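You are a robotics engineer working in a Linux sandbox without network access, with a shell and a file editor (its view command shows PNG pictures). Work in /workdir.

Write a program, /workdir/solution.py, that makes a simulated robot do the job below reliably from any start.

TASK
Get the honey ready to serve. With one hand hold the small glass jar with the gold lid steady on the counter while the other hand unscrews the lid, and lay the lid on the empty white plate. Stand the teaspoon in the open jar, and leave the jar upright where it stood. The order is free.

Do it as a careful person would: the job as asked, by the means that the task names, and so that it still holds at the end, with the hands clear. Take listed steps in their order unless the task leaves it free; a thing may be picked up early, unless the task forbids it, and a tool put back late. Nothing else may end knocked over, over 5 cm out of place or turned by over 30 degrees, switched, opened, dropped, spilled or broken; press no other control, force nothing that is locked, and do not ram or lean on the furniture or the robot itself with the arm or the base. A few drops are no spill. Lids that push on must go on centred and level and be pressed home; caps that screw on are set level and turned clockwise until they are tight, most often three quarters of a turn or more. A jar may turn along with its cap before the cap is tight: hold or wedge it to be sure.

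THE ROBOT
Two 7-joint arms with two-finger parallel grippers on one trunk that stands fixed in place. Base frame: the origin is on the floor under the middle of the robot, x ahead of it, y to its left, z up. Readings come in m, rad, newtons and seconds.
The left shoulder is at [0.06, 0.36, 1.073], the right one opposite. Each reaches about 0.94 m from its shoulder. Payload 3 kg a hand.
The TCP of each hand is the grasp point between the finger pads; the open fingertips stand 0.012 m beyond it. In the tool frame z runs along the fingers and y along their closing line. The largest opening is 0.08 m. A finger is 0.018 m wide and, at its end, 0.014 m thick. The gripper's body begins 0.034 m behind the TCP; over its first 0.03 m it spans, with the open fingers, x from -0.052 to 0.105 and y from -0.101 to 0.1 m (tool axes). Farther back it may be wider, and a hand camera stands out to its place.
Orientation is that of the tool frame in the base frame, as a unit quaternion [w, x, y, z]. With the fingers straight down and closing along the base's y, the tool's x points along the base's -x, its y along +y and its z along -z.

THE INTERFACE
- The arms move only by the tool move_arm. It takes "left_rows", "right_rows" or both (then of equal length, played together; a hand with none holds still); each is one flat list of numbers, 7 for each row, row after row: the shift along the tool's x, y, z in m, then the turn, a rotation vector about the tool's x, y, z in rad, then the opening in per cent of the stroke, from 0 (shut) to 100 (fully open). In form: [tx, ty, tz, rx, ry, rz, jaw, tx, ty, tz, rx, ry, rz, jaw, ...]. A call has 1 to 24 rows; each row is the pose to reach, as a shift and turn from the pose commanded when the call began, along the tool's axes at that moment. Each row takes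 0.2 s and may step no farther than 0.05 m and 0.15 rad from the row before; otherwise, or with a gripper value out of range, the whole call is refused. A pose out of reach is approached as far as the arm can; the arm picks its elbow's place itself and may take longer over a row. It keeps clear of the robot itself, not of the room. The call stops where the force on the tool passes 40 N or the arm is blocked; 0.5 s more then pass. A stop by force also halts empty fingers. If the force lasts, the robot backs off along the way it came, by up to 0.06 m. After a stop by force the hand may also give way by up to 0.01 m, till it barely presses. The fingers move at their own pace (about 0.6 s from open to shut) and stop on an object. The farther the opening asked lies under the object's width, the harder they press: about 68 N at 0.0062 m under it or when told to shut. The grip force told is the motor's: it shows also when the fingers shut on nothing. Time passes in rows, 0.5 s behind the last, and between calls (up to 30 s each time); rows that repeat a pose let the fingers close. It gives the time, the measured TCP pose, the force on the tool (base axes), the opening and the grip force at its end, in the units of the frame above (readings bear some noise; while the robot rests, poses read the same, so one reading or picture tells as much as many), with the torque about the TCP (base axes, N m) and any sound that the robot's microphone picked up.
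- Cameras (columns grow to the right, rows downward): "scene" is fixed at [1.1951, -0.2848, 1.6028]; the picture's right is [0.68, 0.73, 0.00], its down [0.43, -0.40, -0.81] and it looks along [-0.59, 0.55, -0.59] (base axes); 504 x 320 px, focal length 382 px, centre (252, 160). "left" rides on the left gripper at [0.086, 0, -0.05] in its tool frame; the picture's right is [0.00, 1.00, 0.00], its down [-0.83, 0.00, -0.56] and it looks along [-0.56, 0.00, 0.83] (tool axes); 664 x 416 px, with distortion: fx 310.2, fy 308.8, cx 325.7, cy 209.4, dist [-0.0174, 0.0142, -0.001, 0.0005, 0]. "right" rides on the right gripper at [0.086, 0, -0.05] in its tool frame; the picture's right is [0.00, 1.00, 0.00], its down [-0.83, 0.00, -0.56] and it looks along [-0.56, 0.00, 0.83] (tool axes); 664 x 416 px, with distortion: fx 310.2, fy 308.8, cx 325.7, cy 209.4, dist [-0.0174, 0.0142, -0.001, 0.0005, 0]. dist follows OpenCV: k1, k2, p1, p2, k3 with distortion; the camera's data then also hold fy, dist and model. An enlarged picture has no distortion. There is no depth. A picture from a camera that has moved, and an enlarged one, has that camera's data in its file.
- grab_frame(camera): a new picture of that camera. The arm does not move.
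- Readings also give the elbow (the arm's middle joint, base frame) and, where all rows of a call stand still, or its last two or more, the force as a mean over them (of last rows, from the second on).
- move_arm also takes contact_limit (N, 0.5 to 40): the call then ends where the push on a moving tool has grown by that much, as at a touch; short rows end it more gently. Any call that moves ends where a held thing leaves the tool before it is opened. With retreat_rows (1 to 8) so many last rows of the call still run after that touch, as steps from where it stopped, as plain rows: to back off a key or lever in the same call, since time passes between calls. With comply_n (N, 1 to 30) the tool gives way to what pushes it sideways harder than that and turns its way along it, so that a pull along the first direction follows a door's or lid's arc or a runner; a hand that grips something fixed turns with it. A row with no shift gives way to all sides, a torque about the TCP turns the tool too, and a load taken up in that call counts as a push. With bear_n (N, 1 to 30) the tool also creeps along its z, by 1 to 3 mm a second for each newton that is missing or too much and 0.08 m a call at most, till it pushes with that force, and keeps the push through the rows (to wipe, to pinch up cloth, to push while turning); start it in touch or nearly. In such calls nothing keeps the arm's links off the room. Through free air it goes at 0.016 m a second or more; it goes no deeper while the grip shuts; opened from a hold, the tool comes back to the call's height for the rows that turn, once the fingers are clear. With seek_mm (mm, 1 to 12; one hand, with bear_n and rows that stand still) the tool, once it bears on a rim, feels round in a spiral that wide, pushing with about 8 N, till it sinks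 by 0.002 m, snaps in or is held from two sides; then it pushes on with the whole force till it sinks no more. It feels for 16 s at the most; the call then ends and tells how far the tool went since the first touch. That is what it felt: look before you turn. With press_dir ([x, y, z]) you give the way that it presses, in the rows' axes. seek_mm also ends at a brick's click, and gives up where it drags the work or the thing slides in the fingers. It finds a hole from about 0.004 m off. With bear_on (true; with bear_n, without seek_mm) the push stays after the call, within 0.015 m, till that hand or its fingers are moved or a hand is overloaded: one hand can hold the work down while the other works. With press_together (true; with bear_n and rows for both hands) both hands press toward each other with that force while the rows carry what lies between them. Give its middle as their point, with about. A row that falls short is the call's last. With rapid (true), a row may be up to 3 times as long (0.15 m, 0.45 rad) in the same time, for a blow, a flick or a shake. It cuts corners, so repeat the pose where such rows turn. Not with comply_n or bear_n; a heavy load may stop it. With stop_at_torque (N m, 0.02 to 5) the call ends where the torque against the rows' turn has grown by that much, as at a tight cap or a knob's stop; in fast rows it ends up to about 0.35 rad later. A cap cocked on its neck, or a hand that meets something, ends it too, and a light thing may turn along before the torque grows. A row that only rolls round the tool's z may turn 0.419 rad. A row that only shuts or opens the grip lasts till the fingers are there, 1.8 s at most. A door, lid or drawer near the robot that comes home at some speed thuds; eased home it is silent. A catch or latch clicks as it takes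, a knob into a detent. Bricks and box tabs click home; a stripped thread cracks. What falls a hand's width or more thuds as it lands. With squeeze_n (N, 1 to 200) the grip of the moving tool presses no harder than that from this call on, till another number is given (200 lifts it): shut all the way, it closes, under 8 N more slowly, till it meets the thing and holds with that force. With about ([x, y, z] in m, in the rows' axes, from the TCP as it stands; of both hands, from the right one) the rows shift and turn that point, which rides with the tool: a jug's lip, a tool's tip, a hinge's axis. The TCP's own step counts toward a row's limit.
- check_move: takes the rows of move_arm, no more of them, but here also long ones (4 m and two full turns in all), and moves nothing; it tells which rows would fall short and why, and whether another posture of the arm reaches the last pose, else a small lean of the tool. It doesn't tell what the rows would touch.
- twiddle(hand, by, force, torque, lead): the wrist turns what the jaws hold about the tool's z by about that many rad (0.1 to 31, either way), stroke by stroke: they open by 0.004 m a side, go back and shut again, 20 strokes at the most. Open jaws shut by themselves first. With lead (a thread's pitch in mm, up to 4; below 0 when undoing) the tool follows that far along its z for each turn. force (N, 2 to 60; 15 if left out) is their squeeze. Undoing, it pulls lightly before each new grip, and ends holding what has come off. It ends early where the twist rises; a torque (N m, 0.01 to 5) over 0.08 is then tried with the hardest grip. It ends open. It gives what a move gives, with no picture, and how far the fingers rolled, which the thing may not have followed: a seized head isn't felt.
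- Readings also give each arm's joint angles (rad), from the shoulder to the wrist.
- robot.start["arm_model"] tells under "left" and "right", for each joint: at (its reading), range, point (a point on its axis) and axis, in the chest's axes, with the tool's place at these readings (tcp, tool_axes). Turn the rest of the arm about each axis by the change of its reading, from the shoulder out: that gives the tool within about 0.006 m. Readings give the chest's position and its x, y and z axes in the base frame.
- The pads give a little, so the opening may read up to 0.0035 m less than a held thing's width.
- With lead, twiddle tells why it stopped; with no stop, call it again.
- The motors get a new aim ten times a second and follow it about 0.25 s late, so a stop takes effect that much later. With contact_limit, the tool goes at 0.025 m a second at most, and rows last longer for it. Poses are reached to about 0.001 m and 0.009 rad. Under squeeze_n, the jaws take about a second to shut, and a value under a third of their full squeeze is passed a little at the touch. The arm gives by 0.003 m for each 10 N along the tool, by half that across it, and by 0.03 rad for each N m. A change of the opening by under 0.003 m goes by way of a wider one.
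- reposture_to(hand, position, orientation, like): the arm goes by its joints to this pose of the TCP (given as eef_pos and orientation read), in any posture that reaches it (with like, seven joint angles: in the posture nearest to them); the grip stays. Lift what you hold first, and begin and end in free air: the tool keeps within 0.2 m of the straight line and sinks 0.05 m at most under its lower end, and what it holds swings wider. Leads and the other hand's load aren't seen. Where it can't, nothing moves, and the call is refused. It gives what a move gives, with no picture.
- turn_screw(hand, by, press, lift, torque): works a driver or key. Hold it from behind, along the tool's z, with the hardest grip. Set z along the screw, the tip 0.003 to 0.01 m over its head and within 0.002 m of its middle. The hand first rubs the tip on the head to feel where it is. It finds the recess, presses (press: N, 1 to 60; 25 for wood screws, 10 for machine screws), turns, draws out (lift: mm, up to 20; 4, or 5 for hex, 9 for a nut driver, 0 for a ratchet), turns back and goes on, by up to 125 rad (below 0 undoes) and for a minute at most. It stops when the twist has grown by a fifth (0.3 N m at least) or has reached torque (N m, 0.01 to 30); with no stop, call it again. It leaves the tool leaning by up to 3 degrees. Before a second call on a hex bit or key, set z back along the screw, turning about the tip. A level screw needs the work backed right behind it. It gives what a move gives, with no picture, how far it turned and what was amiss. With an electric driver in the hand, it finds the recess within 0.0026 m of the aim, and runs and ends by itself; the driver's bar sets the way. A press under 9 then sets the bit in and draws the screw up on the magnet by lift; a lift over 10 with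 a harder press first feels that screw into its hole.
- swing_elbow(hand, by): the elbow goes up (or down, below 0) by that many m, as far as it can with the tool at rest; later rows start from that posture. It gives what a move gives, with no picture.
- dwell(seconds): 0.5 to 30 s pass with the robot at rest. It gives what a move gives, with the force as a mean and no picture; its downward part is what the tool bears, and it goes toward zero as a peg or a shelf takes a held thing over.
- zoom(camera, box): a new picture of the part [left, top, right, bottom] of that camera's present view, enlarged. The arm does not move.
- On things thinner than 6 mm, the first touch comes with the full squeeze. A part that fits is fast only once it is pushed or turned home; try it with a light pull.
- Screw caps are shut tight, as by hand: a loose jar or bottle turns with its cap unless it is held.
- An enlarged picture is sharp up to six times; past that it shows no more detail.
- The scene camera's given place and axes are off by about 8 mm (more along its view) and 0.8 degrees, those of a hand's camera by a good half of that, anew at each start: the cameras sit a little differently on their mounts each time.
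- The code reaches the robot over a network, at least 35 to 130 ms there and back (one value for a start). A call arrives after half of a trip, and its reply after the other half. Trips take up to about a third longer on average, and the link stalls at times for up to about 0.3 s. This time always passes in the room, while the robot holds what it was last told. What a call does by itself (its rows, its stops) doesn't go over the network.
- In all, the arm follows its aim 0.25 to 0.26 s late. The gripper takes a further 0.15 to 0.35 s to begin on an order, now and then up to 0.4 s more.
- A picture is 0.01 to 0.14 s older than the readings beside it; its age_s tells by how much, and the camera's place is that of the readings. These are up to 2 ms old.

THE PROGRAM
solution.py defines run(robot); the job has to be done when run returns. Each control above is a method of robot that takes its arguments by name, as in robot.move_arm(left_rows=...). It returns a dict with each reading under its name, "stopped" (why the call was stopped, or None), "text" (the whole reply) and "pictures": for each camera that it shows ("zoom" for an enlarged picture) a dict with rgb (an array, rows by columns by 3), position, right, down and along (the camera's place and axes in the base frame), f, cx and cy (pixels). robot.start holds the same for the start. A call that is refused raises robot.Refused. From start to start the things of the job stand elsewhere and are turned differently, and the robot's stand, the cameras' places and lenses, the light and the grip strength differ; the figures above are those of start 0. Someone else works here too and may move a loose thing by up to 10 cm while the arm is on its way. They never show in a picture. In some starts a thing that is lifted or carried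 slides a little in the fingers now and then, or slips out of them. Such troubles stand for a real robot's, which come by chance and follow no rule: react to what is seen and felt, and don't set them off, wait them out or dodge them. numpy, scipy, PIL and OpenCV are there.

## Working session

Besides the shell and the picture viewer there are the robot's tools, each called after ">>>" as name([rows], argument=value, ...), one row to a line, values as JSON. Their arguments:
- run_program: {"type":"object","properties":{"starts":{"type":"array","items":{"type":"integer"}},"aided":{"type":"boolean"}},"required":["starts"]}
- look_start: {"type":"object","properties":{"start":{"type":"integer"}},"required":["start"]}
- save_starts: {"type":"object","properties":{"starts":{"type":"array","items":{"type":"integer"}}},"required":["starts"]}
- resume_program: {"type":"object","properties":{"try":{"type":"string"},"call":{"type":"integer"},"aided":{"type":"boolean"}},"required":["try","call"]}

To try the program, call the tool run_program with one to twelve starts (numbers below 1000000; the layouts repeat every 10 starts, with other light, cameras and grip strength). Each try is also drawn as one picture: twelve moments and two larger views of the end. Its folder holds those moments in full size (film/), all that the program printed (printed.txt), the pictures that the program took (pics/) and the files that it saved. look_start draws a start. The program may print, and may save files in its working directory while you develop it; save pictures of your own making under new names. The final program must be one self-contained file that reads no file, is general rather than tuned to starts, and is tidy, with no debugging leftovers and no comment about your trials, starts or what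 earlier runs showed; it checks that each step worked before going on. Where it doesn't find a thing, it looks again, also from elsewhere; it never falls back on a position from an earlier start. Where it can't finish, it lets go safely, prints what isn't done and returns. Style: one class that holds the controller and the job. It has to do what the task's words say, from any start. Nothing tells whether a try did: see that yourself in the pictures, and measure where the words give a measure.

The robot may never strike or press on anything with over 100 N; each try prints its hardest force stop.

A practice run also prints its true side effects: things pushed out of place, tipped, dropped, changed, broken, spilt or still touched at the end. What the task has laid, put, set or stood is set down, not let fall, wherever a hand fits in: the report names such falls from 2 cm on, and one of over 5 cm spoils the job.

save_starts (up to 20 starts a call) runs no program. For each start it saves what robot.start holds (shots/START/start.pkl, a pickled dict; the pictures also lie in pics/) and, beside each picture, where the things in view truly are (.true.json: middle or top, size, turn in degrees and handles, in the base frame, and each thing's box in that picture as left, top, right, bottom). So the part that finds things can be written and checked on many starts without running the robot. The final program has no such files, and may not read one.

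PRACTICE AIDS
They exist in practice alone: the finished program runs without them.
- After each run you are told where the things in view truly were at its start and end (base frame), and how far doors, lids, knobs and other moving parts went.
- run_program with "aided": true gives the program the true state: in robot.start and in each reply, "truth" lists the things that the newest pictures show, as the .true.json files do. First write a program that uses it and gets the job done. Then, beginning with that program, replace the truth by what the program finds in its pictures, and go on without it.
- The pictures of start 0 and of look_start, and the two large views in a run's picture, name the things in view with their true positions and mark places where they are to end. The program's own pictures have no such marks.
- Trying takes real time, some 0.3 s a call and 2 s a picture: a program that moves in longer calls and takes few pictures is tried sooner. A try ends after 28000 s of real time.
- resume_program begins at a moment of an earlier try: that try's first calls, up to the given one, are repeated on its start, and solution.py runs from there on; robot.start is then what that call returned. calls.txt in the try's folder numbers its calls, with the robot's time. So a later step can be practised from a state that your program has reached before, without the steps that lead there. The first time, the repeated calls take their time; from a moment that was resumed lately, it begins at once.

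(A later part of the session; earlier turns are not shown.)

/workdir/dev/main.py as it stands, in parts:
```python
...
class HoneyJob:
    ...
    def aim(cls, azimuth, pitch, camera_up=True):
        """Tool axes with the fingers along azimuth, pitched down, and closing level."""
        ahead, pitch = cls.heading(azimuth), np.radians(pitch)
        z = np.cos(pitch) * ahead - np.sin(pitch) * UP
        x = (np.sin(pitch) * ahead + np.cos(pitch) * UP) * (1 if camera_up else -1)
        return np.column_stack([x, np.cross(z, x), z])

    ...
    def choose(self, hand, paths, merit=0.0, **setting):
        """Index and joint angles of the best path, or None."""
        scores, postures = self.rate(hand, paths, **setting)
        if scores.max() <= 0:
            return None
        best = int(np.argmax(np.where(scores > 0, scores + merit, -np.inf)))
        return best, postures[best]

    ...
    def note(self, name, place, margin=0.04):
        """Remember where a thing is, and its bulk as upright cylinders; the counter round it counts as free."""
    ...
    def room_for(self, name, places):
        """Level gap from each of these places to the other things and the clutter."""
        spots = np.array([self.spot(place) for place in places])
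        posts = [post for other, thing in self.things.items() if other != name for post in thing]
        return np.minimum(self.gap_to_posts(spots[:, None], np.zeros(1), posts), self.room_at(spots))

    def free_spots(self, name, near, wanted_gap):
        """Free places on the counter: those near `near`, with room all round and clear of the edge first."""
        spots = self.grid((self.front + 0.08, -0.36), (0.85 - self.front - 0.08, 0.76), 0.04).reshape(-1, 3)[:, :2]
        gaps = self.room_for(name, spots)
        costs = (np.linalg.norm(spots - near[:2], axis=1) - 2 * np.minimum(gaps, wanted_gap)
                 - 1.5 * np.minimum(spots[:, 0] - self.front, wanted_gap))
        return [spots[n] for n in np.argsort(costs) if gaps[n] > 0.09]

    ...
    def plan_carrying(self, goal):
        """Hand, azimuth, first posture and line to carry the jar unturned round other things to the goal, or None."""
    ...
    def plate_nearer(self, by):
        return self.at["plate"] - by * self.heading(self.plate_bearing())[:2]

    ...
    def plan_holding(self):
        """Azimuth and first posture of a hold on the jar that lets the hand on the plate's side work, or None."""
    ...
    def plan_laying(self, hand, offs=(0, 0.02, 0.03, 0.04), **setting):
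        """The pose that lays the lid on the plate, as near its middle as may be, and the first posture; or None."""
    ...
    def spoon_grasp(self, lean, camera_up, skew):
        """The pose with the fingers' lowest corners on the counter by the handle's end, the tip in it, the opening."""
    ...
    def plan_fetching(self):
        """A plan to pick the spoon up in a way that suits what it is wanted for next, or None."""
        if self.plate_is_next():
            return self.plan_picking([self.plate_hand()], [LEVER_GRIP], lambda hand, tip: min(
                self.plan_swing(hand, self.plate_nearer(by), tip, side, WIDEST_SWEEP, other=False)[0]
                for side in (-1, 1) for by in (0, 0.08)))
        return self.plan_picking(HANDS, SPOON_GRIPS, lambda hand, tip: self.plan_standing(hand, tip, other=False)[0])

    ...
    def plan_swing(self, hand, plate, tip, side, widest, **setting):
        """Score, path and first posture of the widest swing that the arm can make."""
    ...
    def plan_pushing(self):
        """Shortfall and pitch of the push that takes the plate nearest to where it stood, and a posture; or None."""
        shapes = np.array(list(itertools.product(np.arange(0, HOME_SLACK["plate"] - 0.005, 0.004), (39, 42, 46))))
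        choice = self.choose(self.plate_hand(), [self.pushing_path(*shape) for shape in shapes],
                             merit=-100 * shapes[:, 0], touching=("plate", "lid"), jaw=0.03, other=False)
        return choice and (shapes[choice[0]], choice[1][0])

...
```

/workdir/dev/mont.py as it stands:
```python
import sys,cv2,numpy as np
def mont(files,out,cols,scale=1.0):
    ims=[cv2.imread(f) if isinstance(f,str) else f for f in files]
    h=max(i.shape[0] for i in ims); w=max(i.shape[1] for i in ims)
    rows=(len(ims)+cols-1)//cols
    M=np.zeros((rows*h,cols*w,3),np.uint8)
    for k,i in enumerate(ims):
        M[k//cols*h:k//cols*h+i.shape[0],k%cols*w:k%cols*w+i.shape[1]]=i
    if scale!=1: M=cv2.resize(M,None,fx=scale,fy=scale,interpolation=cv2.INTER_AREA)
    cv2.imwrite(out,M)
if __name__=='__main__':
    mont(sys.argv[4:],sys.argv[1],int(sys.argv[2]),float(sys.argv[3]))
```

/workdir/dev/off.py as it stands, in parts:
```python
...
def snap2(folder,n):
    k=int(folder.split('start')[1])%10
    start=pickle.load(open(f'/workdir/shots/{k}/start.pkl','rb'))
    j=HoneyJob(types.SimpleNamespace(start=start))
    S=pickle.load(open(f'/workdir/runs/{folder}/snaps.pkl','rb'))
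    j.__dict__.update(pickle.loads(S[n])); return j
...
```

```bash
cd /workdir; grep -n "==\|SETBACK\|plan_swing\|TRUTH side\|held_tip" runs/056_start112/log.txt | cut -c1-150 | grep -v "recover\|locate" | head -230
```

```text
2:[0 0s]    TRUTH side plate [1.112 0.196 0.935] 111.0 0
5:[0 0s] == survey [] 
6:[9 4s] == tour [] 
23:[38 39s] == fetch_spoon [] 
24:[38 39s] == carry_jar [] 
27:[40 63s] == take_jar ['left', np.int64(-75)] 
41:[51 84s] SETBACK carry_jar the left hand has met something: stopped in row 13 (left hand): the force on the tool changed by as much as was asked; t
42:[51 84s] SETBACK fetch_spoon the left hand has met something: stopped in row 13 (left hand): the force on the tool changed by as much as was asked;
53:[61 96s] == fetch_spoon [] 
54:[61 96s] == pick_spoon ['left', (44, True, 0)] 
66:[72 118s] == swing_plate [] 
67:[72 118s]     plan_swing 2.04 [32. 25. 32.] turned 0
79:[83 132s]     held_tip expected (40.5, 0.1142) found (41.5, 0.1141) true centre (32.9, 0.0445) y -0.0002 score 0.77
80:[83 132s]     plan_swing 2.48 [32. 25. 32.] turned 0
83:[85 137s]    TRUTH side plate [1.101 0.186 0.935] 93.0 0
88:[89 140s] == swing_plate [] 
89:[89 140s]     plan_swing 1.96 [36. 15. 42.] turned -19
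96:[92 144s] SETBACK swing_plate the spoon has slipped out of the left hand
106:[100 155s] == fetch_spoon [] 
107:[100 155s] == pick_spoon ['left', (44, True, 0)] 
119:[111 180s] == swing_plate [] 
120:[111 180s]     plan_swing 1.75 [36. 15. 42.] turned -19
132:[122 192s]     held_tip expected (40.5, 0.1142) found (77.5, 0.1108) true centre (36.9, 0.0499) y -0.0019 score 0.75
133:[122 192s]     plan_swing -1.0 [59. 15. 32.] turned -19
134:[122 192s] SETBACK swing_plate the spoon has turned too far in the fingers
138:[123 194s] == swing_plate [] 
139:[123 194s]     plan_swing -1.0 [59. 15. 32.] turned -19
140:[123 194s] == put_away [] 
143:[124 196s] SETBACK put_away the spoon has slipped out of the left hand
144:[124 196s] SETBACK swing_plate the spoon has slipped out of the left hand
156:[133 212s] == fetch_spoon [] 
157:[133 212s] == pick_spoon ['left', (44, True, 0)] 
171:[146 242s] SETBACK pick_spoon the spoon has slipped out of the left hand
172:[146 242s] SETBACK fetch_spoon the spoon has slipped out of the left hand
184:[156 257s] == fetch_spoon [] 
185:[156 257s] == pick_spoon ['left', (44, True, 0)] 
199:[169 286s] == swing_plate [] 
200:[169 286s]     plan_swing 1.87 [36. 15. 42.] turned -19
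212:[180 298s]     held_tip expected (40.5, 0.1142) found (36.7, 0.1144) true centre (38.1, 0.048) y 0.0002 score 0.79
213:[180 298s]     plan_swing 1.91 [36. 15. 42.] turned -19
217:[182 303s]    TRUTH side plate [1.09  0.2   0.941] 117.0 7
220:[183 306s]    TRUTH side plate [1.091 0.201 0.935] 116.0 0
223:[186 307s] == swing_plate [] 
224:[186 307s]     plan_swing 2.8 [35. 25. 35.] turned 2
232:[195 316s]     held_tip expected (36.7, 0.1144) found (38.7, 0.1143) true centre (36.8, 0.048) y -0.0001 score 0.78
233:[195 316s]     plan_swing 2.87 [35. 25. 35.] turned 2
237:[197 320s]    TRUTH side plate [1.071 0.19  0.944] 86.0 10
240:[198 323s]    TRUTH side plate [1.072 0.188 0.935] 87.0 0
243:[201 324s] == swing_plate [] 
244:[201 324s]     plan_swing 1.92 [48. 15. 42.] turned -25
252:[210 332s]     held_tip expected (38.7, 0.1143) found (37.8, 0.1144) true centre (38.0, 0.0479) y 0.0001 score 0.78
253:[210 332s]     plan_swing 1.96 [48. 15. 42.] turned -25
257:[212 337s]    TRUTH side plate [1.053 0.206 0.937] 121.0 2
260:[213 340s]    TRUTH side plate [1.053 0.207 0.935] 122.0 0
263:[216 341s] == swing_plate [] 
264:[216 341s]     plan_swing 2.84 [44. 25. 42.] turned 9
272:[225 350s]     held_tip expected (37.8, 0.1144) found (38.8, 0.1143) true centre (37.7, 0.0485) y -0.0 score 0.83
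273:[225 350s]     plan_swing 2.89 [44. 25. 42.] turned 9
277:[227 355s]    TRUTH side plate [1.032 0.197 0.945] 90.0 12
280:[228 358s]    TRUTH side plate [1.032 0.194 0.935] 90.0 0
283:[231 359s] == swing_plate [] 
284:[231 359s]     plan_swing 2.22 [60. 15. 42.] turned -20
296:[241 368s]     held_tip expected (38.8, 0.1143) found (37.9, 0.1144) true centre (36.8, 0.0481) y 0.0003 score 0.79
297:[241 368s]     plan_swing 2.36 [60. 15. 42.] turned -20
301:[243 374s]    TRUTH side plate [1.009 0.21  0.94 ] 128.0 6
304:[244 376s]    TRUTH side plate [1.009 0.211 0.935] 129.0 0
307:[247 377s] == swing_plate [] 
308:[247 377s]     plan_swing 2.85 [56. 35. 42.] turned 17
318:[257 386s]     held_tip expected (37.9, 0.1144) found (37.0, 0.1144) true centre (37.6, 0.0483) y 0.0004 score 0.82
319:[257 386s]     plan_swing 2.9 [56. 35. 42.] turned 17
323:[259 392s]    TRUTH side plate [0.981 0.205 0.945] 91.0 12
326:[260 394s]    TRUTH side plate [0.98  0.202 0.935] 90.0 0
329:[263 395s] == swing_plate [] 
330:[263 395s]     plan_swing -1.0 [60. 15. 32.] turned -22
331:[263 395s] == put_away [] 
351:[276 422s] == fetch_spoon [] 
352:[276 422s] == pick_spoon ['left', (44, True, 0)] 
365:[288 450s] == swing_plate [] 
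366:[288 450s]     plan_swing 1.56 [27. 15. 42.] turned -22
383:[301 467s]     held_tip expected (40.5, 0.1142) found (35.7, 0.1145) true centre (37.9, 0.0504) y 0.0005 score 0.86
384:[301 467s]     plan_swing -1.0 [60. 15. 32.] turned -22
385:[301 467s] SETBACK swing_plate the spoon has turned too far in the fingers
389:[302 469s] == swing_plate [] 
390:[302 469s]     plan_swing -1.0 [60. 15. 32.] turned -22
391:[302 469s] == put_away [] 
416:[319 506s] == fetch_spoon [] 
417:[319 506s] == pick_spoon ['left', (44, True, 0)] 
431:[332 537s] == swing_plate [] 
432:[332 537s]     plan_swing 1.78 [27. 15. 42.] turned -22
442:[342 548s]     held_tip expected (40.5, 0.1142) found (33.8, 0.1146) true centre (37.4, 0.0486) y 0.0002 score 0.82
443:[342 548s]     plan_swing -1.0 [60. 15. 32.] turned -22
444:[342 548s] SETBACK swing_plate the spoon has turned too far in the fingers
448:[343 550s] == swing_plate [] 
449:[343 550s]     plan_swing -1.0 [60. 15. 32.] turned -22
450:[343 550s] == put_away [] 
473:[359 585s] == fetch_spoon [] 
474:[359 585s] == pick_spoon ['left', (44, True, 0)] 
488:[372 615s] == swing_plate [] 
489:[372 615s]     plan_swing 1.76 [27. 15. 42.] turned -22
499:[382 625s]     held_tip expected (40.5, 0.1142) found (38.6, 0.1143) true centre (37.4, 0.0462) y 0.0003 score 0.83
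500:[382 625s]     plan_swing -1.0 [60. 15. 32.] turned -22
501:[382 625s] SETBACK swing_plate the spoon has turned too far in the fingers
505:[383 627s] == swing_plate [] 
506:[383 627s]     plan_swing -1.0 [60. 15. 32.] turned -22
507:[383 627s] == put_away [] 
531:[399 663s] == fetch_spoon [] 
532:[399 663s] == pick_spoon ['left', (44, True, 0)] 
546:[412 694s] == swing_plate [] 
547:[412 694s]     plan_swing 1.7 [27. 15. 38.] turned -22
557:[422 702s]     held_tip expected (40.5, 0.1142) found (33.8, 0.1146) true centre (38.0, 0.0501) y 0.0003 score 0.82
558:[422 702s]     plan_swing -1.0 [60. 15. 32.] turned -22
559:[422 702s] SETBACK swing_plate the spoon has turned too far in the fingers
563:[423 704s] == swing_plate [] 
564:[423 704s]     plan_swing -1.0 [60. 15. 32.] turned -22
565:[423 704s] == put_away [] 
589:[439 738s] == fetch_spoon [] 
590:[439 738s] == pick_spoon ['left', (44, True, 0)] 
604:[452 768s] == swing_plate [] 
605:[452 768s]     plan_swing 1.73 [27. 15. 42.] turned -22
615:[462 779s]     held_tip expected (40.5, 0.1142) found (38.6, 0.1143) true centre (37.7, 0.0463) y -0.0001 score 0.85
616:[462 779s]     plan_swing -1.0 [60. 15. 32.] turned -22
617:[462 779s] SETBACK swing_plate the spoon has turned too far in the fingers
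621:[463 781s] == swing_plate [] 
622:[463 781s]     plan_swing -1.0 [60. 15. 32.] turned -22
623:[463 781s] == put_away [] 
630:[466 787s] SETBACK put_away the spoon has slipped out of the left hand
631:[466 787s] SETBACK swing_plate the spoon has slipped out of the left hand
641:[474 801s] == fetch_spoon [] 
642:[474 801s] == pick_spoon ['left', (44, True, 0)] 
657:[487 829s] == swing_plate [] 
658:[487 829s]     plan_swing 1.6 [27. 15. 42.] turned -22
670:[498 842s]     held_tip expected (40.5, 0.1142) found (39.5, 0.1143) true centre (37.3, 0.0451) y 0.0002 score 0.81
671:[498 842s]     plan_swing -1.0 [60. 15. 32.] turned -22
672:[498 842s] SETBACK swing_plate the spoon has turned too far in the fingers
676:[499 844s] == swing_plate [] 
677:[499 844s]     plan_swing -1.0 [60. 15. 32.] turned -22
678:[499 844s] == put_away [] 
702:[515 880s] == fetch_spoon [] 
703:[515 880s] == pick_spoon ['left', (44, True, 0)] 
717:[528 910s] SETBACK pick_spoon the spoon has slipped out of the left hand
718:[528 910s] SETBACK fetch_spoon the spoon has slipped out of the left hand
731:[538 928s] == fetch_spoon [] 
732:[538 928s] == pick_spoon ['left', (44, True, 0)] 
746:[551 958s] == swing_plate [] 
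747:[551 958s]     plan_swing 1.75 [27. 15. 42.] turned -22
757:[561 969s]     held_tip expected (40.5, 0.1142) found (39.5, 0.1143) true centre (37.1, 0.0436) y -0.0 score 0.85
758:[561 969s]     plan_swing -1.0 [60. 15. 32.] turned -22
759:[561 969s] SETBACK swing_plate the spoon has turned too far in the fingers
763:[562 971s] == swing_plate [] 
764:[562 971s]     plan_swing -1.0 [60. 15. 32.] turned -22
765:[562 971s] == put_away [] 
788:[578 1006s] == fetch_spoon [] 
789:[578 1006s] == pick_spoon ['left', (44, True, 0)] 
803:[591 1036s] == swing_plate [] 
804:[591 1036s]     plan_swing 1.7 [27. 15. 42.] turned -22
814:[601 1046s]     held_tip expected (40.5, 0.1142) found (36.7, 0.1144) true centre (37.8, 0.0462) y -0.0005 score 0.83
815:[601 1046s]     plan_swing -1.0 [60. 15. 32.] turned -22
816:[601 1046s] SETBACK swing_plate the spoon has turned too far in the fingers
820:[602 1048s] == swing_plate [] 
821:[602 1048s]     plan_swing -1.0 [60. 15. 32.] turned -22
822:[602 1048s] == put_away [] 
846:[618 1082s] == fetch_spoon [] 
847:[618 1082s] == pick_spoon ['left', (44, True, 0)] 
861:[631 1112s] == swing_plate [] 
862:[631 1112s]     plan_swing 1.75 [27. 15. 42.] turned -22
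872:[641 1125s]     held_tip expected (40.5, 0.1142) found (35.7, 0.1145) true centre (36.8, 0.0466) y 0.0 score 0.78
873:[641 1125s]     plan_swing -1.0 [60. 15. 32.] turned -22
874:[641 1125s] SETBACK swing_plate the spoon has turned too far in the fingers
878:[642 1127s] == swing_plate [] 
879:[642 1127s]     plan_swing -1.0 [60. 15. 32.] turned -22
880:[642 1127s] == put_away [] 
905:[660 1163s] == fetch_spoon [] 
906:[660 1163s] == pick_spoon ['left', (44, True, 0)] 
920:[673 1194s] == swing_plate [] 
921:[673 1194s]     plan_swing 1.56 [27. 15. 42.] turned -22
924:[674 1196s] SETBACK swing_plate the spoon has slipped out of the left hand
932:[679 1202s] == fetch_spoon [] 
933:[679 1202s] == pick_spoon ['left', (44, True, 0)] 
944:[689 1223s] == swing_plate [] 
945:[689 1223s]     plan_swing 1.57 [27. 15. 42.] turned -22
961:[702 1237s]     held_tip expected (40.5, 0.1142) found (37.6, 0.1144) true centre (36.8, 0.0459) y -0.0004 score 0.85
962:[702 1237s]     plan_swing -1.0 [60. 15. 32.] turned -22
963:[702 1237s] SETBACK swing_plate the spoon has turned too far in the fingers
967:[703 1240s] == swing_plate [] 
968:[703 1240s]     plan_swing -1.0 [60. 15. 32.] turned -22
969:[703 1240s] == put_away [] 
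992:[719 1274s] == fetch_spoon [] 
993:[719 1274s] == pick_spoon ['left', (44, True, 0)] 
1007:[732 1304s] SETBACK pick_spoon the spoon has slipped out of the left hand
1008:[732 1304s] SETBACK fetch_spoon the spoon has slipped out of the left hand
1020:[742 1322s] == fetch_spoon [] 
1021:[742 1322s] == pick_spoon ['left', (44, True, 0)] 
1035:[755 1354s] SETBACK pick_spoon the spoon has slipped out of the left hand
1036:[755 1354s] SETBACK fetch_spoon the spoon has slipped out of the left hand
1049:[766 1372s] == fetch_spoon [] 
1050:[766 1372s] == pick_spoon ['left', (44, True, 0)] 
1064:[779 1401s] == swing_plate [] 
1065:[779 1401s]     plan_swing 1.7 [27. 15. 38.] turned -22
1075:[789 1411s]     held_tip expected (40.5, 0.1142) found (36.7, 0.1144) true centre (36.1, 0.0453) y 0.0007 score 0.83
1076:[789 1411s]     plan_swing -1.0 [60. 15. 32.] turned -22
1077:[789 1411s] SETBACK swing_plate the spoon has turned too far in the fingers
1081:[790 1413s] == swing_plate [] 
1082:[790 1413s]     plan_swing -1.0 [60. 15. 32.] turned -22
1083:[790 1413s] == put_away [] 
1106:[806 1446s] == fetch_spoon [] 
1107:[806 1446s] == pick_spoon ['left', (44, True, 0)] 
1121:[819 1475s] == swing_plate [] 
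1122:[819 1475s]     plan_swing 1.74 [27. 15. 42.] turned -22
1134:[830 1485s]     held_tip expected (40.5, 0.1142) found (34.7, 0.1146) true centre (37.9, 0.0492) y 0.0002 score 0.81
1135:[830 1485s]     plan_swing -1.0 [60. 15. 32.] turned -22
1136:[830 1485s] SETBACK swing_plate the spoon has turned too far in the fingers
1140:[831 1487s] == swing_plate [] 
1141:[831 1487s]     plan_swing -1.0 [60. 15. 32.] turned -22
1142:[831 1487s] == put_away [] 
1167:[848 1522s] == fetch_spoon [] 
1168:[848 1522s] == pick_spoon ['left', (44, True, 0)] 
1182:[861 1552s] SETBACK pick_spoon the spoon has slipped out of the left hand
1183:[861 1552s] SETBACK fetch_spoon the spoon has slipped out of the left hand
1195:[871 1569s] == fetch_spoon [] 
1196:[871 1569s] == pick_spoon ['left', (44, True, 0)] 
1210:[884 1599s] == swing_plate [] 
1211:[884 1599s]     plan_swing 1.69 [27. 15. 42.] turned -22
1214:[885 1601s] SETBACK swing_plate the spoon has slipped out of the left hand
1222:[890 1607s] == fetch_spoon [] 
1223:[890 1607s] == carry_jar [] 
1226:[892 1618s] == take_jar ['right', np.int64(90)] 
```

```bash
cd /workdir; sed -n 28,52p runs/056_start112/log.txt | cut -c1-260; grep -n -B7 -A6 "SETBACK.*met something" runs/056_start62/log.txt | cut -c1-260; ls -la runs/056_*/views.pkl
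```

```text
[41 65s] reposture_to left {} p [0.6393 0.2775 1.2096] F [-0.5, -0.7, -0.9] T [-0.01, -0.02, -0.01] w 0.0801 clr [0.235 0.251] 
[42 67s] reposture_to left {} p [0.8242 0.2129 1.0831] F [-0.2, 0.2, 0.0] T [-0.04, 0.0, -0.03] w 0.0801 clr [0.134 0.071] 
[44 68s]     find_lid 1 -> [0.8448 0.136 ] score [0.95 0.7 ] err mm [ 0.8 -1. ]
[45 70s] move_arm left {} p [0.8244 0.212  0.9938] F [-0.3, 0.6, -0.8] T [0.05, -0.01, 0.01] w 0.0801 clr [0.044 0.024] 
[47 71s]     find_lid 1 -> [0.8452 0.1344] score [0.91 0.66] err mm [ 1.2 -2.6]
[48 75s] move_arm left {'contact_limit': 5} p [0.8439 0.1381 0.9826] F [0.6, -0.5, -0.3] T [0.01, 0.0, -0.01] w 0.0801 clr [0.032 0.001] 
[49 77s] move_arm left {'squeeze_n': 60} p [0.844  0.1381 0.9827] F [0.9, -0.2, -0.2] T [-0.02, -0.02, 0.0] w 0.0691 clr [ 0.032 -0.012] 
[50 78s] move_arm left {} p [0.8438 0.1367 1.0034] F [-0.4, 0.2, -1.2] T [0.0, 0.01, -0.01] w 0.0691 clr [ 0.054 -0.012] 
[50 78s]    TRUTH honey jar [0.844 0.135 0.994] -74.0 0
[50 78s]    TRUTH lid [0.844 0.135 1.038] -74.0 0
[51 84s] move_arm left {'contact_limit': 4} p [0.7217 0.1253 1.0039] F [0.1, 0.0, 2.1] T [0.0, 0.02, -0.04] w 0.0632 clr [0.055 0.032] ['stopped in row 13 (left hand): the force on the tool changed by as muc']
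[51 84s]    TRUTH honey jar [0.722 0.123 0.973] -72.0 0
[51 84s]    TRUTH lid [0.722 0.123 1.017] -72.0 0
[51 84s] SETBACK carry_jar the left hand has met something: stopped in row 13 (left hand): the force on the tool changed by as much as was asked; the commanded pose now lies on the row's line, as far along as the tool got
[51 84s] SETBACK fetch_spoon the left hand has met something: stopped in row 13 (left hand): the force on the tool changed by as much as was asked; the commanded pose now lies on the row's line, as far along as the tool got
[51 84s] == recover [] 
[52 86s] move_arm left {'contact_limit': 2.5} p [0.7222 0.125  1.0042] F [0.2, -0.5, 0.5] T [-0.06, -0.01, 0.01] w 0.0628 clr [0.056 0.032] ['stopped in row 3 (left hand): the force on the tool changed by as much']
[53 87s] move_arm left {'squeeze_n': 200} p [0.7222 0.125  1.0042] F [0.8, 0.1, -0.2] T [0.01, -0.02, 0.04] w 0.0796 clr [0.056 0.032] 
[54 89s] move_arm left {} p [0.702  0.1964 1.0152] F [0.4, -0.5, -0.2] T [0.0, -0.01, 0.01] w 0.0796 clr [0.067 0.047] 
[55 91s] move_arm left {} p [0.7041 0.1969 1.0838] F [-0.2, -0.4, -0.3] T [-0.01, -0.02, 0.04] w 0.0796 clr [0.136 0.095] 
[55 91s] == locate [] ['jar', 'plate']
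[56 93s] reposture_to left {} p [0.7224 0.1683 1.1535] F [0.3, 0.3, -0.2] T [0.03, -0.01, 0.0] w 0.0796 clr [0.214 0.128] 
[58 94s]     find_lid 1 -> [0.7234 0.123 ] score [0.93 0.76] err mm [0.4 0. ]
[58 94s] == locate [] ['plate']
[61 96s]     find_plate 1 -> [1.114 0.196] score 0.75 err mm [2. 0.]
33-[48 77s] move_arm left {'contact_limit': 5} p [0.8405 0.1402 0.9833] F [1.4, -0.6, -0.7] T [-0.04, 0.01, -0.02] w 0.0799 clr [ 0.033 -0.001] 
34-[49 79s] move_arm left {'squeeze_n': 60} p [0.8405 0.1403 0.9835] F [-0.1, -0.2, 0.5] T [0.01, 0.06, 0.0] w 0.0673 clr [ 0.033 -0.012] 
35-[49 79s]    TRUTH lid [0.843 0.136 1.018] -74.0 0
36-[50 81s] move_arm left {} p [0.8419 0.1397 1.0047] F [0.0, -0.5, -0.3] T [0.04, -0.03, 0.03] w 0.0612 clr [ 0.054 -0.012] 
37-[51 83s] move_arm left {'contact_limit': 4} p [0.808  0.1354 1.0046] F [0.8, -0.4, 0.4] T [-0.08, 0.04, 0.0] w 0.0612 clr [ 0.054 -0.011] ['stopped in row 4 (left hand): the force on the tool changed by as much']
38-[51 83s]    TRUTH honey jar [0.81  0.132 0.973] -75.0 0
39-[51 83s]    TRUTH lid [0.81  0.132 1.018] -75.0 0
40:[51 83s] SETBACK carry_jar the left hand has met something: stopped in row 4 (left hand): the force on the tool changed by as much as was asked; the commanded pose now lies on the row's line, as far along as the tool got
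41:[51 83s] SETBACK fetch_spoon the left hand has met something: stopped in row 4 (left hand): the force on the tool changed by as much as was asked; the commanded pose now lies on the row's line, as far along as the tool got
42-[51 83s] == recover [] 
43-[52 84s] move_arm left {'contact_limit': 2.5} p [0.8079 0.1354 1.0046] F [0.6, -0.2, 1.2] T [-0.05, 0.04, 0.02] w 0.0612 clr [ 0.054 -0.011] ['stopped in row 2 (left hand): the force on the tool changed by as much']
44-[53 86s] move_arm left {'squeeze_n': 200} p [0.8079 0.1354 1.0046] F [0.3, 0.3, -0.6] T [-0.03, 0.0, 0.0] w 0.0791 clr [ 0.054 -0.011] 
45-[54 88s] move_arm left {} p [0.7715 0.1983 1.0149] F [0.7, -0.7, -0.7] T [0.02, 0.0, -0.03] w 0.0791 clr [0.064 0.045] 
46-[55 90s] move_arm left {} p [0.7704 0.199  1.0861] F [-0.1, -1.4, -0.5] T [0.02, 0.0, -0.02] w 0.0791 clr [0.135 0.074] 
47-[56 91s] move_arm left {'squeeze_n': 200} p [0.7704 0.1992 1.0858] F [0.4, 0.9, 0.0] T [-0.01, -0.01, 0.01] w 0.0791 clr [0.134 0.073] 
--
476-[389 644s] move_arm right {} p [0.6377 0.121  0.9973] F [-0.8, 0.6, 0.1] T [0.0, 0.01, 0.0] w 0.0799 clr [0.047 0.028] 
477-[391 645s]     find_mouth 1 -> [0.7179 0.1193] score [0.36 0.1 ] err mm [-1.1  0.3]
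478-[392 649s] move_arm right {'contact_limit': 5} p [0.7134 0.1169 0.9848] F [-0.6, 0.3, 0.0] T [0.0, 0.01, 0.02] w 0.0799 clr [ 0.034 -0.002] 
479-[393 651s] move_arm right {'squeeze_n': 60} p [0.7133 0.1173 0.9851] F [-0.6, -0.8, -0.4] T [-0.03, -0.02, 0.01] w 0.0672 clr [ 0.035 -0.012] 
480-[393 651s]    TRUTH honey jar [0.719 0.117 0.973] -75.0 0
481-[394 652s] move_arm right {} p [0.7136 0.1182 1.0051] F [0.1, 0.0, 2.3] T [-0.03, 0.02, -0.01] w 0.0612 clr [ 0.054 -0.012] 
482-[395 653s] move_arm right {'contact_limit': 4} p [0.7129 0.1167 1.005 ] F [0.9, -0.1, 3.6] T [0.02, -0.01, 0.04] w 0.061 clr [ 0.053 -0.012] ['stopped in row 2 (right hand): the force on the tool changed by as muc']
483:[395 653s] SETBACK carry_jar the right hand has met something: stopped in row 2 (right hand): the force on the tool changed by as much as was asked; the commanded pose now lies on the row's line, as far along as the tool got
484:[395 653s] SETBACK push_plate_back the right hand has met something: stopped in row 2 (right hand): the force on the tool changed by as much as was asked; the commanded pose now lies on the row's line, as far along as the tool got
485-[395 653s] == recover [] 
486-[396 654s] move_arm right {'contact_limit': 2.5} p [0.7129 0.1166 1.005 ] F [0.0, 0.3, 0.7] T [0.0, 0.0, -0.02] w 0.061 clr [ 0.053 -0.012] ['stopped in row 3 (right hand): the force on the tool changed by as muc']
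487-[397 656s] move_arm right {'squeeze_n': 200} p [0.713  0.1173 1.0051] F [-0.3, 0.1, 0.1] T [-0.05, 0.0, 0.02] w 0.0787 clr [ 0.054 -0.001] 
488-[398 658s] move_arm right {} p [0.6397 0.1143 1.016 ] F [-0.1, 0.5, 0.0] T [-0.01, -0.01, -0.01] w 0.0787 clr [0.064 0.042] 
489-[399 660s] move_arm right {} p [0.6395 0.1171 1.0837] F [0.3, -0.2, 0.1] T [-0.03, -0.02, -0.01] w 0.0787 clr [0.13 0.07] 
490-[400 661s] move_arm right {'squeeze_n': 200} p [0.6394 0.1172 1.0836] F [-0.4, -0.4, -0.8] T [-0.04, 0.02, 0.02] w 0.0787 clr [0.13 0.07] 
-rw-r--r-- 1 agent agent 228138117 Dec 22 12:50 runs/056_start112/views.pkl
-rw-r--r-- 1 agent agent 165533854 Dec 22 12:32 runs/056_start62/views.pkl
-rw-r--r-- 1 agent agent 173304286 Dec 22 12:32 runs/056_start72/views.pkl
-rw-r--r-- 1 agent agent  77158635 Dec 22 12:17 runs/056_start82/views.pkl
```

```bash
cd /workdir; grep -n "==\|SETBACK\|plan_swing\|TRUTH side\|held_tip\|TRUTH honey" runs/056_start72/log.txt | cut -c1-150 | grep -v "recover\|locate" | head -120
```

```text
1:[0 0s]    TRUTH honey jar [0.844 0.137 0.973] -74.0 0
2:[0 0s]    TRUTH side plate [1.112 0.196 0.935] 111.0 0
4:[0 0s] == survey [] 
5:[9 4s] == tour [] 
23:[38 41s] == fetch_spoon [] 
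24:[38 41s] == carry_jar [] 
27:[40 65s] == take_jar ['left', np.int64(-60)] 
36:[50 80s]    TRUTH honey jar [0.844 0.136 0.992] -74.0 0
39:[51 86s]    TRUTH honey jar [0.72  0.122 0.993] -74.0 0
42:[52 90s]    TRUTH honey jar [0.72  0.121 0.973] -74.0 0
51:[59 100s] == fetch_spoon [] 
52:[59 100s] == pick_spoon ['left', (44, True, 0)] 
64:[70 122s] == swing_plate [] 
65:[70 122s]     plan_swing 2.05 [32. 25. 32.] turned 0
77:[81 137s]     held_tip expected (40.5, 0.1142) found (41.5, 0.1141) true centre (37.0, 0.0489) y -0.0008 score 0.61
78:[81 137s]     plan_swing 2.45 [32. 25. 32.] turned 0
82:[83 142s]    TRUTH side plate [1.101 0.186 0.935] 93.0 0
87:[87 146s] == swing_plate [] 
88:[87 146s]     plan_swing 2.01 [43. 15. 42.] turned -16
98:[97 154s]     held_tip expected (41.5, 0.1141) found (41.4, 0.1141) true centre (34.7, 0.0487) y 0.0023 score 0.81
99:[97 154s]     plan_swing 2.03 [43. 15. 42.] turned -16
103:[99 159s]    TRUTH side plate [1.097 0.192 0.935] 102.0 0
108:[103 162s] == swing_plate [] 
109:[103 162s]     plan_swing 2.14 [42. 15. 42.] turned -7
119:[113 171s]     held_tip expected (41.4, 0.1141) found (49.0, 0.1135) true centre (41.2, 0.0473) y 0.0013 score 0.73
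120:[113 171s]     plan_swing 2.26 [42. 15. 42.] turned -7
124:[115 176s]    TRUTH side plate [1.088 0.204 0.935] 120.0 0
129:[119 180s] == swing_plate [] 
130:[119 180s]     plan_swing 2.39 [50. 35. 32.] turned 13
140:[129 189s]     held_tip expected (49.0, 0.1135) found (53.5, 0.1132) true centre (46.6, 0.0459) y 0.001 score 0.72
141:[129 189s]     plan_swing 2.01 [50. 35. 35.] turned 13
145:[131 194s]    TRUTH side plate [1.061 0.195 0.938] 82.0 3
148:[132 197s]    TRUTH side plate [1.061 0.195 0.935] 82.0 0
151:[135 198s] == swing_plate [] 
152:[135 198s]     plan_swing 2.59 [60. 15. 42.] turned -24
163:[145 207s]     held_tip expected (53.5, 0.1132) found (56.9, 0.1129) true centre (48.1, 0.0456) y 0.0011 score 0.69
164:[145 207s]     plan_swing 2.83 [60. 15. 42.] turned -24
168:[147 213s]    TRUTH side plate [1.049 0.207 0.935] 104.0 0
173:[151 216s] == swing_plate [] 
174:[151 216s]     plan_swing 2.8 [36. 15. 42.] turned -3
182:[160 224s]     held_tip expected (56.9, 0.1129) found (65.0, 0.1121) true centre (54.5, 0.0432) y 0.0004 score 0.72
183:[160 224s]     plan_swing 2.87 [29. 25. 42.] turned -3
187:[162 229s]    TRUTH side plate [1.038 0.219 0.94 ] 123.0 6
190:[163 231s]    TRUTH side plate [1.039 0.22  0.935] 123.0 0
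193:[166 232s] == swing_plate [] 
194:[166 232s]     plan_swing 2.89 [54. 35. 38.] turned 16
200:[174 239s]     held_tip expected (65.0, 0.1121) found (63.2, 0.1123) true centre (54.5, 0.0434) y 0.0005 score 0.60
201:[174 239s]     plan_swing 2.88 [54. 35. 38.] turned 16
205:[176 244s]    TRUTH side plate [1.01 0.21 0.94] 82.0 6
208:[177 247s]    TRUTH side plate [1.01  0.209 0.935] 82.0 0
211:[180 248s] == swing_plate [] 
212:[180 248s]     plan_swing 2.72 [37. 25. 42.] turned -24
220:[189 256s]     held_tip expected (63.2, 0.1123) found (66.4, 0.112) true centre (55.8, 0.0428) y -0.0001 score 0.69
221:[189 256s]     plan_swing 2.18 [37. 35. 42.] turned -24
225:[191 261s]    TRUTH side plate [0.998 0.223 0.939] 104.0 5
228:[192 264s]    TRUTH side plate [0.998 0.223 0.935] 104.0 0
231:[195 265s] == swing_plate [] 
232:[195 265s]     plan_swing 2.17 [36. 35. 42.] turned -3
242:[205 273s]     held_tip expected (66.4, 0.112) found (104.3, 0.1081) true centre (57.6, 0.042) y 0.0005 score 0.62
243:[205 273s]     plan_swing -1.0 [36. 15. 32.] turned -3
244:[205 273s] SETBACK swing_plate the spoon has turned too far in the fingers
248:[206 275s] == swing_plate [] 
249:[206 275s]     plan_swing -1.0 [36. 15. 32.] turned -3
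250:[206 275s] == put_away [] 
270:[220 304s] == fetch_spoon [] 
271:[220 304s] == pick_spoon ['right', (25, True, 0)] 
282:[230 331s] == swing_plate [] 
283:[230 331s]     plan_swing -1.0 [36. 15. 32.] turned -3
284:[230 331s] == put_away [] 
304:[243 361s] == fetch_spoon [] 
305:[243 361s] == pick_spoon ['left', (44, True, 0)] 
320:[256 391s] == swing_plate [] 
321:[256 391s]     plan_swing 2.56 [36. 15. 42.] turned -3
333:[267 403s]     held_tip expected (40.5, 0.1142) found (44.3, 0.1139) true centre (35.9, 0.0473) y 0.0001 score 0.73
334:[267 403s]     plan_swing 2.9 [36. 15. 42.] turned -3
338:[269 408s]    TRUTH side plate [0.993 0.231 0.935] 116.0 0
343:[273 411s] == swing_plate [] 
344:[273 411s]     plan_swing 2.89 [45. 25. 42.] turned 9
350:[281 418s]     held_tip expected (44.3, 0.1139) found (49.0, 0.1135) true centre (42.4, 0.0457) y 0.0001 score 0.72
351:[281 418s]     plan_swing 2.91 [45. 25. 42.] turned 9
355:[283 424s]    TRUTH side plate [0.972 0.22  0.936] 85.0 2
358:[284 426s]    TRUTH side plate [0.971 0.22  0.935] 84.0 0
361:[287 427s] == swing_plate [] 
362:[287 427s]     plan_swing 2.09 [48. 15. 42.] turned -22
370:[296 435s]     held_tip expected (49.0, 0.1135) found (52.5, 0.1132) true centre (42.1, 0.045) y 0.0006 score 0.77
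371:[296 435s]     plan_swing 2.1 [60. 15. 42.] turned -22
375:[298 440s]    TRUTH side plate [0.944 0.236 0.935] 125.0 0
380:[302 444s] == swing_plate [] 
381:[302 444s]     plan_swing 2.87 [30. 35. 42.] turned 16
387:[310 451s]     held_tip expected (52.5, 0.1132) found (52.0, 0.1133) true centre (44.6, 0.0445) y 0.0007 score 0.67
388:[310 451s]     plan_swing 2.92 [30. 35. 42.] turned 16
391:[312 455s]    TRUTH side plate [0.929 0.224 0.935] 102.0 0
396:[316 459s] == put_away [] 
419:[332 494s] == open_jar [] 
420:[332 494s] == take_jar ['right', np.int64(90)] 
434:[348 519s] == unscrew ['left', np.float64(235.0), np.float64(305.0)] 
460:[366 565s] == lay_lid [] 
479:[378 589s] == release_jar [] 
491:[389 606s] == push_plate_back [] 
492:[389 606s] == carry_jar [] 
493:[389 606s] == take_jar ['left', np.int64(30)] 
503:[400 623s]    TRUTH honey jar [0.72  0.12  0.992] -74.0 0
505:[401 627s]    TRUTH honey jar [0.68  0.08  0.994] -74.0 0
507:[402 630s]    TRUTH honey jar [0.68  0.08  0.973] -74.0 0
515:[409 640s] == push_plate_back [] 
522:[416 655s]    TRUTH side plate [1.004 0.21  0.935] 101.0 0
525:[417 660s]    TRUTH side plate [1.087 0.196 0.935] 101.0 0
536:[427 671s] == fetch_spoon [] 
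537:[427 671s] == pick_spoon ['left', (25, True, 0)] 
551:[439 695s] == stand_spoon [] 
558:[442 701s] == post_watcher ['right', np.int64(-105)] 
562:[445 708s] == aim_spoon ['left', np.int64(-105)] 
566:[450 712s]     held_tip expected (59.7, 0.1149) found (62.0, 0.1147) true centre (54.9, 0.0438) y -0.0002 score 0.96
579:[457 728s] == found_at_jar ['spoon'] 
588:[466 739s] == return_jar [] 
589:[466 739s] == carry_jar [] 
590:[466 739s] == take_jar ['left', np.int64(-90)] 
601:[478 758s]    TRUTH honey jar [0.68  0.08  0.993] -74.0 0
604:[479 765s]    TRUTH honey jar [0.844 0.136 0.992] -74.0 0
607:[480 769s]    TRUTH honey jar [0.845 0.136 0.973] -74.0 0
```

```bash
cd /workdir/dev; cat > t63.py <<'EOF'
from off import *
import copy
j=snap2('056_start72',38); print(j.at,j.front)
j.state['right_joint angles']=j.choose('right',[[(j.spot((0.42,-0.42),0.34),j.aim(0,90,False))]],other=False)[1][0]
stood=j.at['jar'].copy(); plate=j.at['plate'].copy(); j.homes['plate']=plate
tip=j.spoon_grasp(44,True,0)[2]
for near in ((0.646,0.034),(0.6,-0.1),(0.62,-0.2),(0.7,-0.25)):
    print(near,[s.round(2).tolist() for s in j.free_spots('jar',np.array(near),0.15)[:8]])
for spot in ((0.72,0.12),(0.68,0.08),(0.62,0.08),(0.64,0.04),(0.8,-0.04),(0.8,-0.2),(0.68,-0.24),(0.64,-0.2)):
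    spot=np.array(spot); j.note('plate',plate); j.note('jar',stood)
    c=j.plan_carrying(spot); j.note('jar',spot)
    out=[bool(c) and (c[0],int(c[1])), 'room %.3f'%j.room_for('jar',[spot])[0], 'hold',bool(j.plan_holding()),'fetch',bool(j.plan_fetching())]
    sw=[]; lay=None
    for by in (0,0.06,0.1,0.13,0.16):
        j.note('plate',plate); p=j.plate_nearer(by); j.note('plate',p)
        for side in (-1,1):
            s=j.plan_swing('left',p,tip,side,60,other=False)[0]; sw.append('%.1f/%d'%(s,j.debug[0]))
    for by in np.arange(0.06,0.2,0.01):
        j.note('plate',plate); p=j.plate_nearer(by); j.note('plate',p)
        if j.plan_laying('left',(0,0.024),other=False): lay=p; break
    pu=j.plan_pushing()
    print(spot,*out,sw,'lay',lay,'push',pu and pu[0])
import cv2
cv2.imwrite('m.png',cv2.resize((j.bare*255).astype(np.uint8)[::-1],None,fx=4,fy=4,interpolation=0))
EOF
time python t63.py
```

```text
{'jar': array([0.844 , 0.1364]), 'plate': array([1.112, 0.194]), 'spoon': array([  0.674,  -0.07 , 307.   ])} 0.52
(0.646, 0.034) [[0.72, 0.12], [0.68, 0.12], [0.68, 0.16], [0.76, 0.08], [0.76, 0.12], [0.72, 0.16], [0.72, 0.08], [0.8, 0.04]]
(0.6, -0.1) [[0.68, -0.28], [0.72, -0.28], [0.64, -0.28], [0.68, -0.32], [0.68, -0.24], [0.64, -0.24], [0.76, -0.28], [0.8, 0.04]]
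(0.62, -0.2) [[0.68, -0.28], [0.64, -0.28], [0.72, -0.28], [0.68, -0.32], [0.64, -0.24], [0.68, -0.24], [0.6, -0.24], [0.72, -0.32]]
(0.7, -0.25) [[0.72, -0.28], [0.68, -0.28], [0.76, -0.28], [0.72, -0.32], [0.68, -0.32], [0.76, -0.32], [0.68, -0.24], [0.72, -0.24]]
[0.72 0.12] ('left', -60) room 0.151 hold True fetch True ['2.2/37', '2.4/37', '2.3/60', '2.9/60', '2.6/60', '2.9/60', '1.9/48', '2.9/60', '2.8/27', '2.9/60'] lay [0.954  0.2189] push None
[0.68 0.08] ('left', -60) room 0.098 hold True fetch True ['2.5/37', '2.4/37', '2.8/60', '2.9/60', '2.9/60', '2.9/60', '2.8/60', '2.9/60', '2.8/60', '2.9/60'] lay [0.9638 0.2174] push [ 0.024 39.   ]
[0.62 0.08] ('left', -60) room 0.092 hold True fetch False ['2.5/37', '2.4/37', '2.8/60', '2.9/60', '2.9/60', '2.9/60', '2.8/60', '2.9/60', '2.8/60', '2.9/60'] lay [0.9638 0.2174] push [ 0.024 39.   ]
[0.64 0.04] ('left', -60) room 0.050 hold True fetch False ['2.5/37', '2.4/37', '2.9/60', '2.9/60', '2.8/60', '2.9/60', '2.8/60', '2.9/60', '2.8/60', '2.9/60'] lay [0.9638 0.2174] push [ 0.024 39.   ]
[ 0.8  -0.04] ('left', -45) room 0.104 hold False fetch True ['2.5/37', '2.4/37', '2.8/60', '2.9/60', '2.8/60', '2.9/60', '2.8/60', '2.9/60', '2.8/60', '2.9/60'] lay [0.9638 0.2174] push [ 0.024 39.   ]
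[ 0.8 -0.2] ('right', 60) room 0.111 hold False fetch True ['2.5/37', '2.4/37', '2.9/60', '2.9/60', '2.9/60', '2.9/60', '2.8/60', '2.9/60', '2.8/60', '2.9/60'] lay [0.9638 0.2174] push [ 0.024 39.   ]
[ 0.68 -0.24] ('right', 60) room 0.113 hold True fetch True ['2.5/37', '2.4/37', '2.8/60', '2.9/60', '2.9/60', '2.9/60', '2.9/60', '2.9/60', '2.8/60', '2.9/60'] lay [0.9638 0.2174] push [ 0.028 42.   ]
[ 0.64 -0.2 ] ('left', 0) room 0.094 hold True fetch True ['2.5/37', '2.4/37', '2.9/60', '2.9/60', '2.9/60', '2.9/60', '2.9/60', '2.9/60', '2.8/60', '2.9/60'] lay [0.9638 0.2174] push [ 0.024 39.   ]
real	0m29.196s
user	0m28.940s
sys	0m0.335s
```

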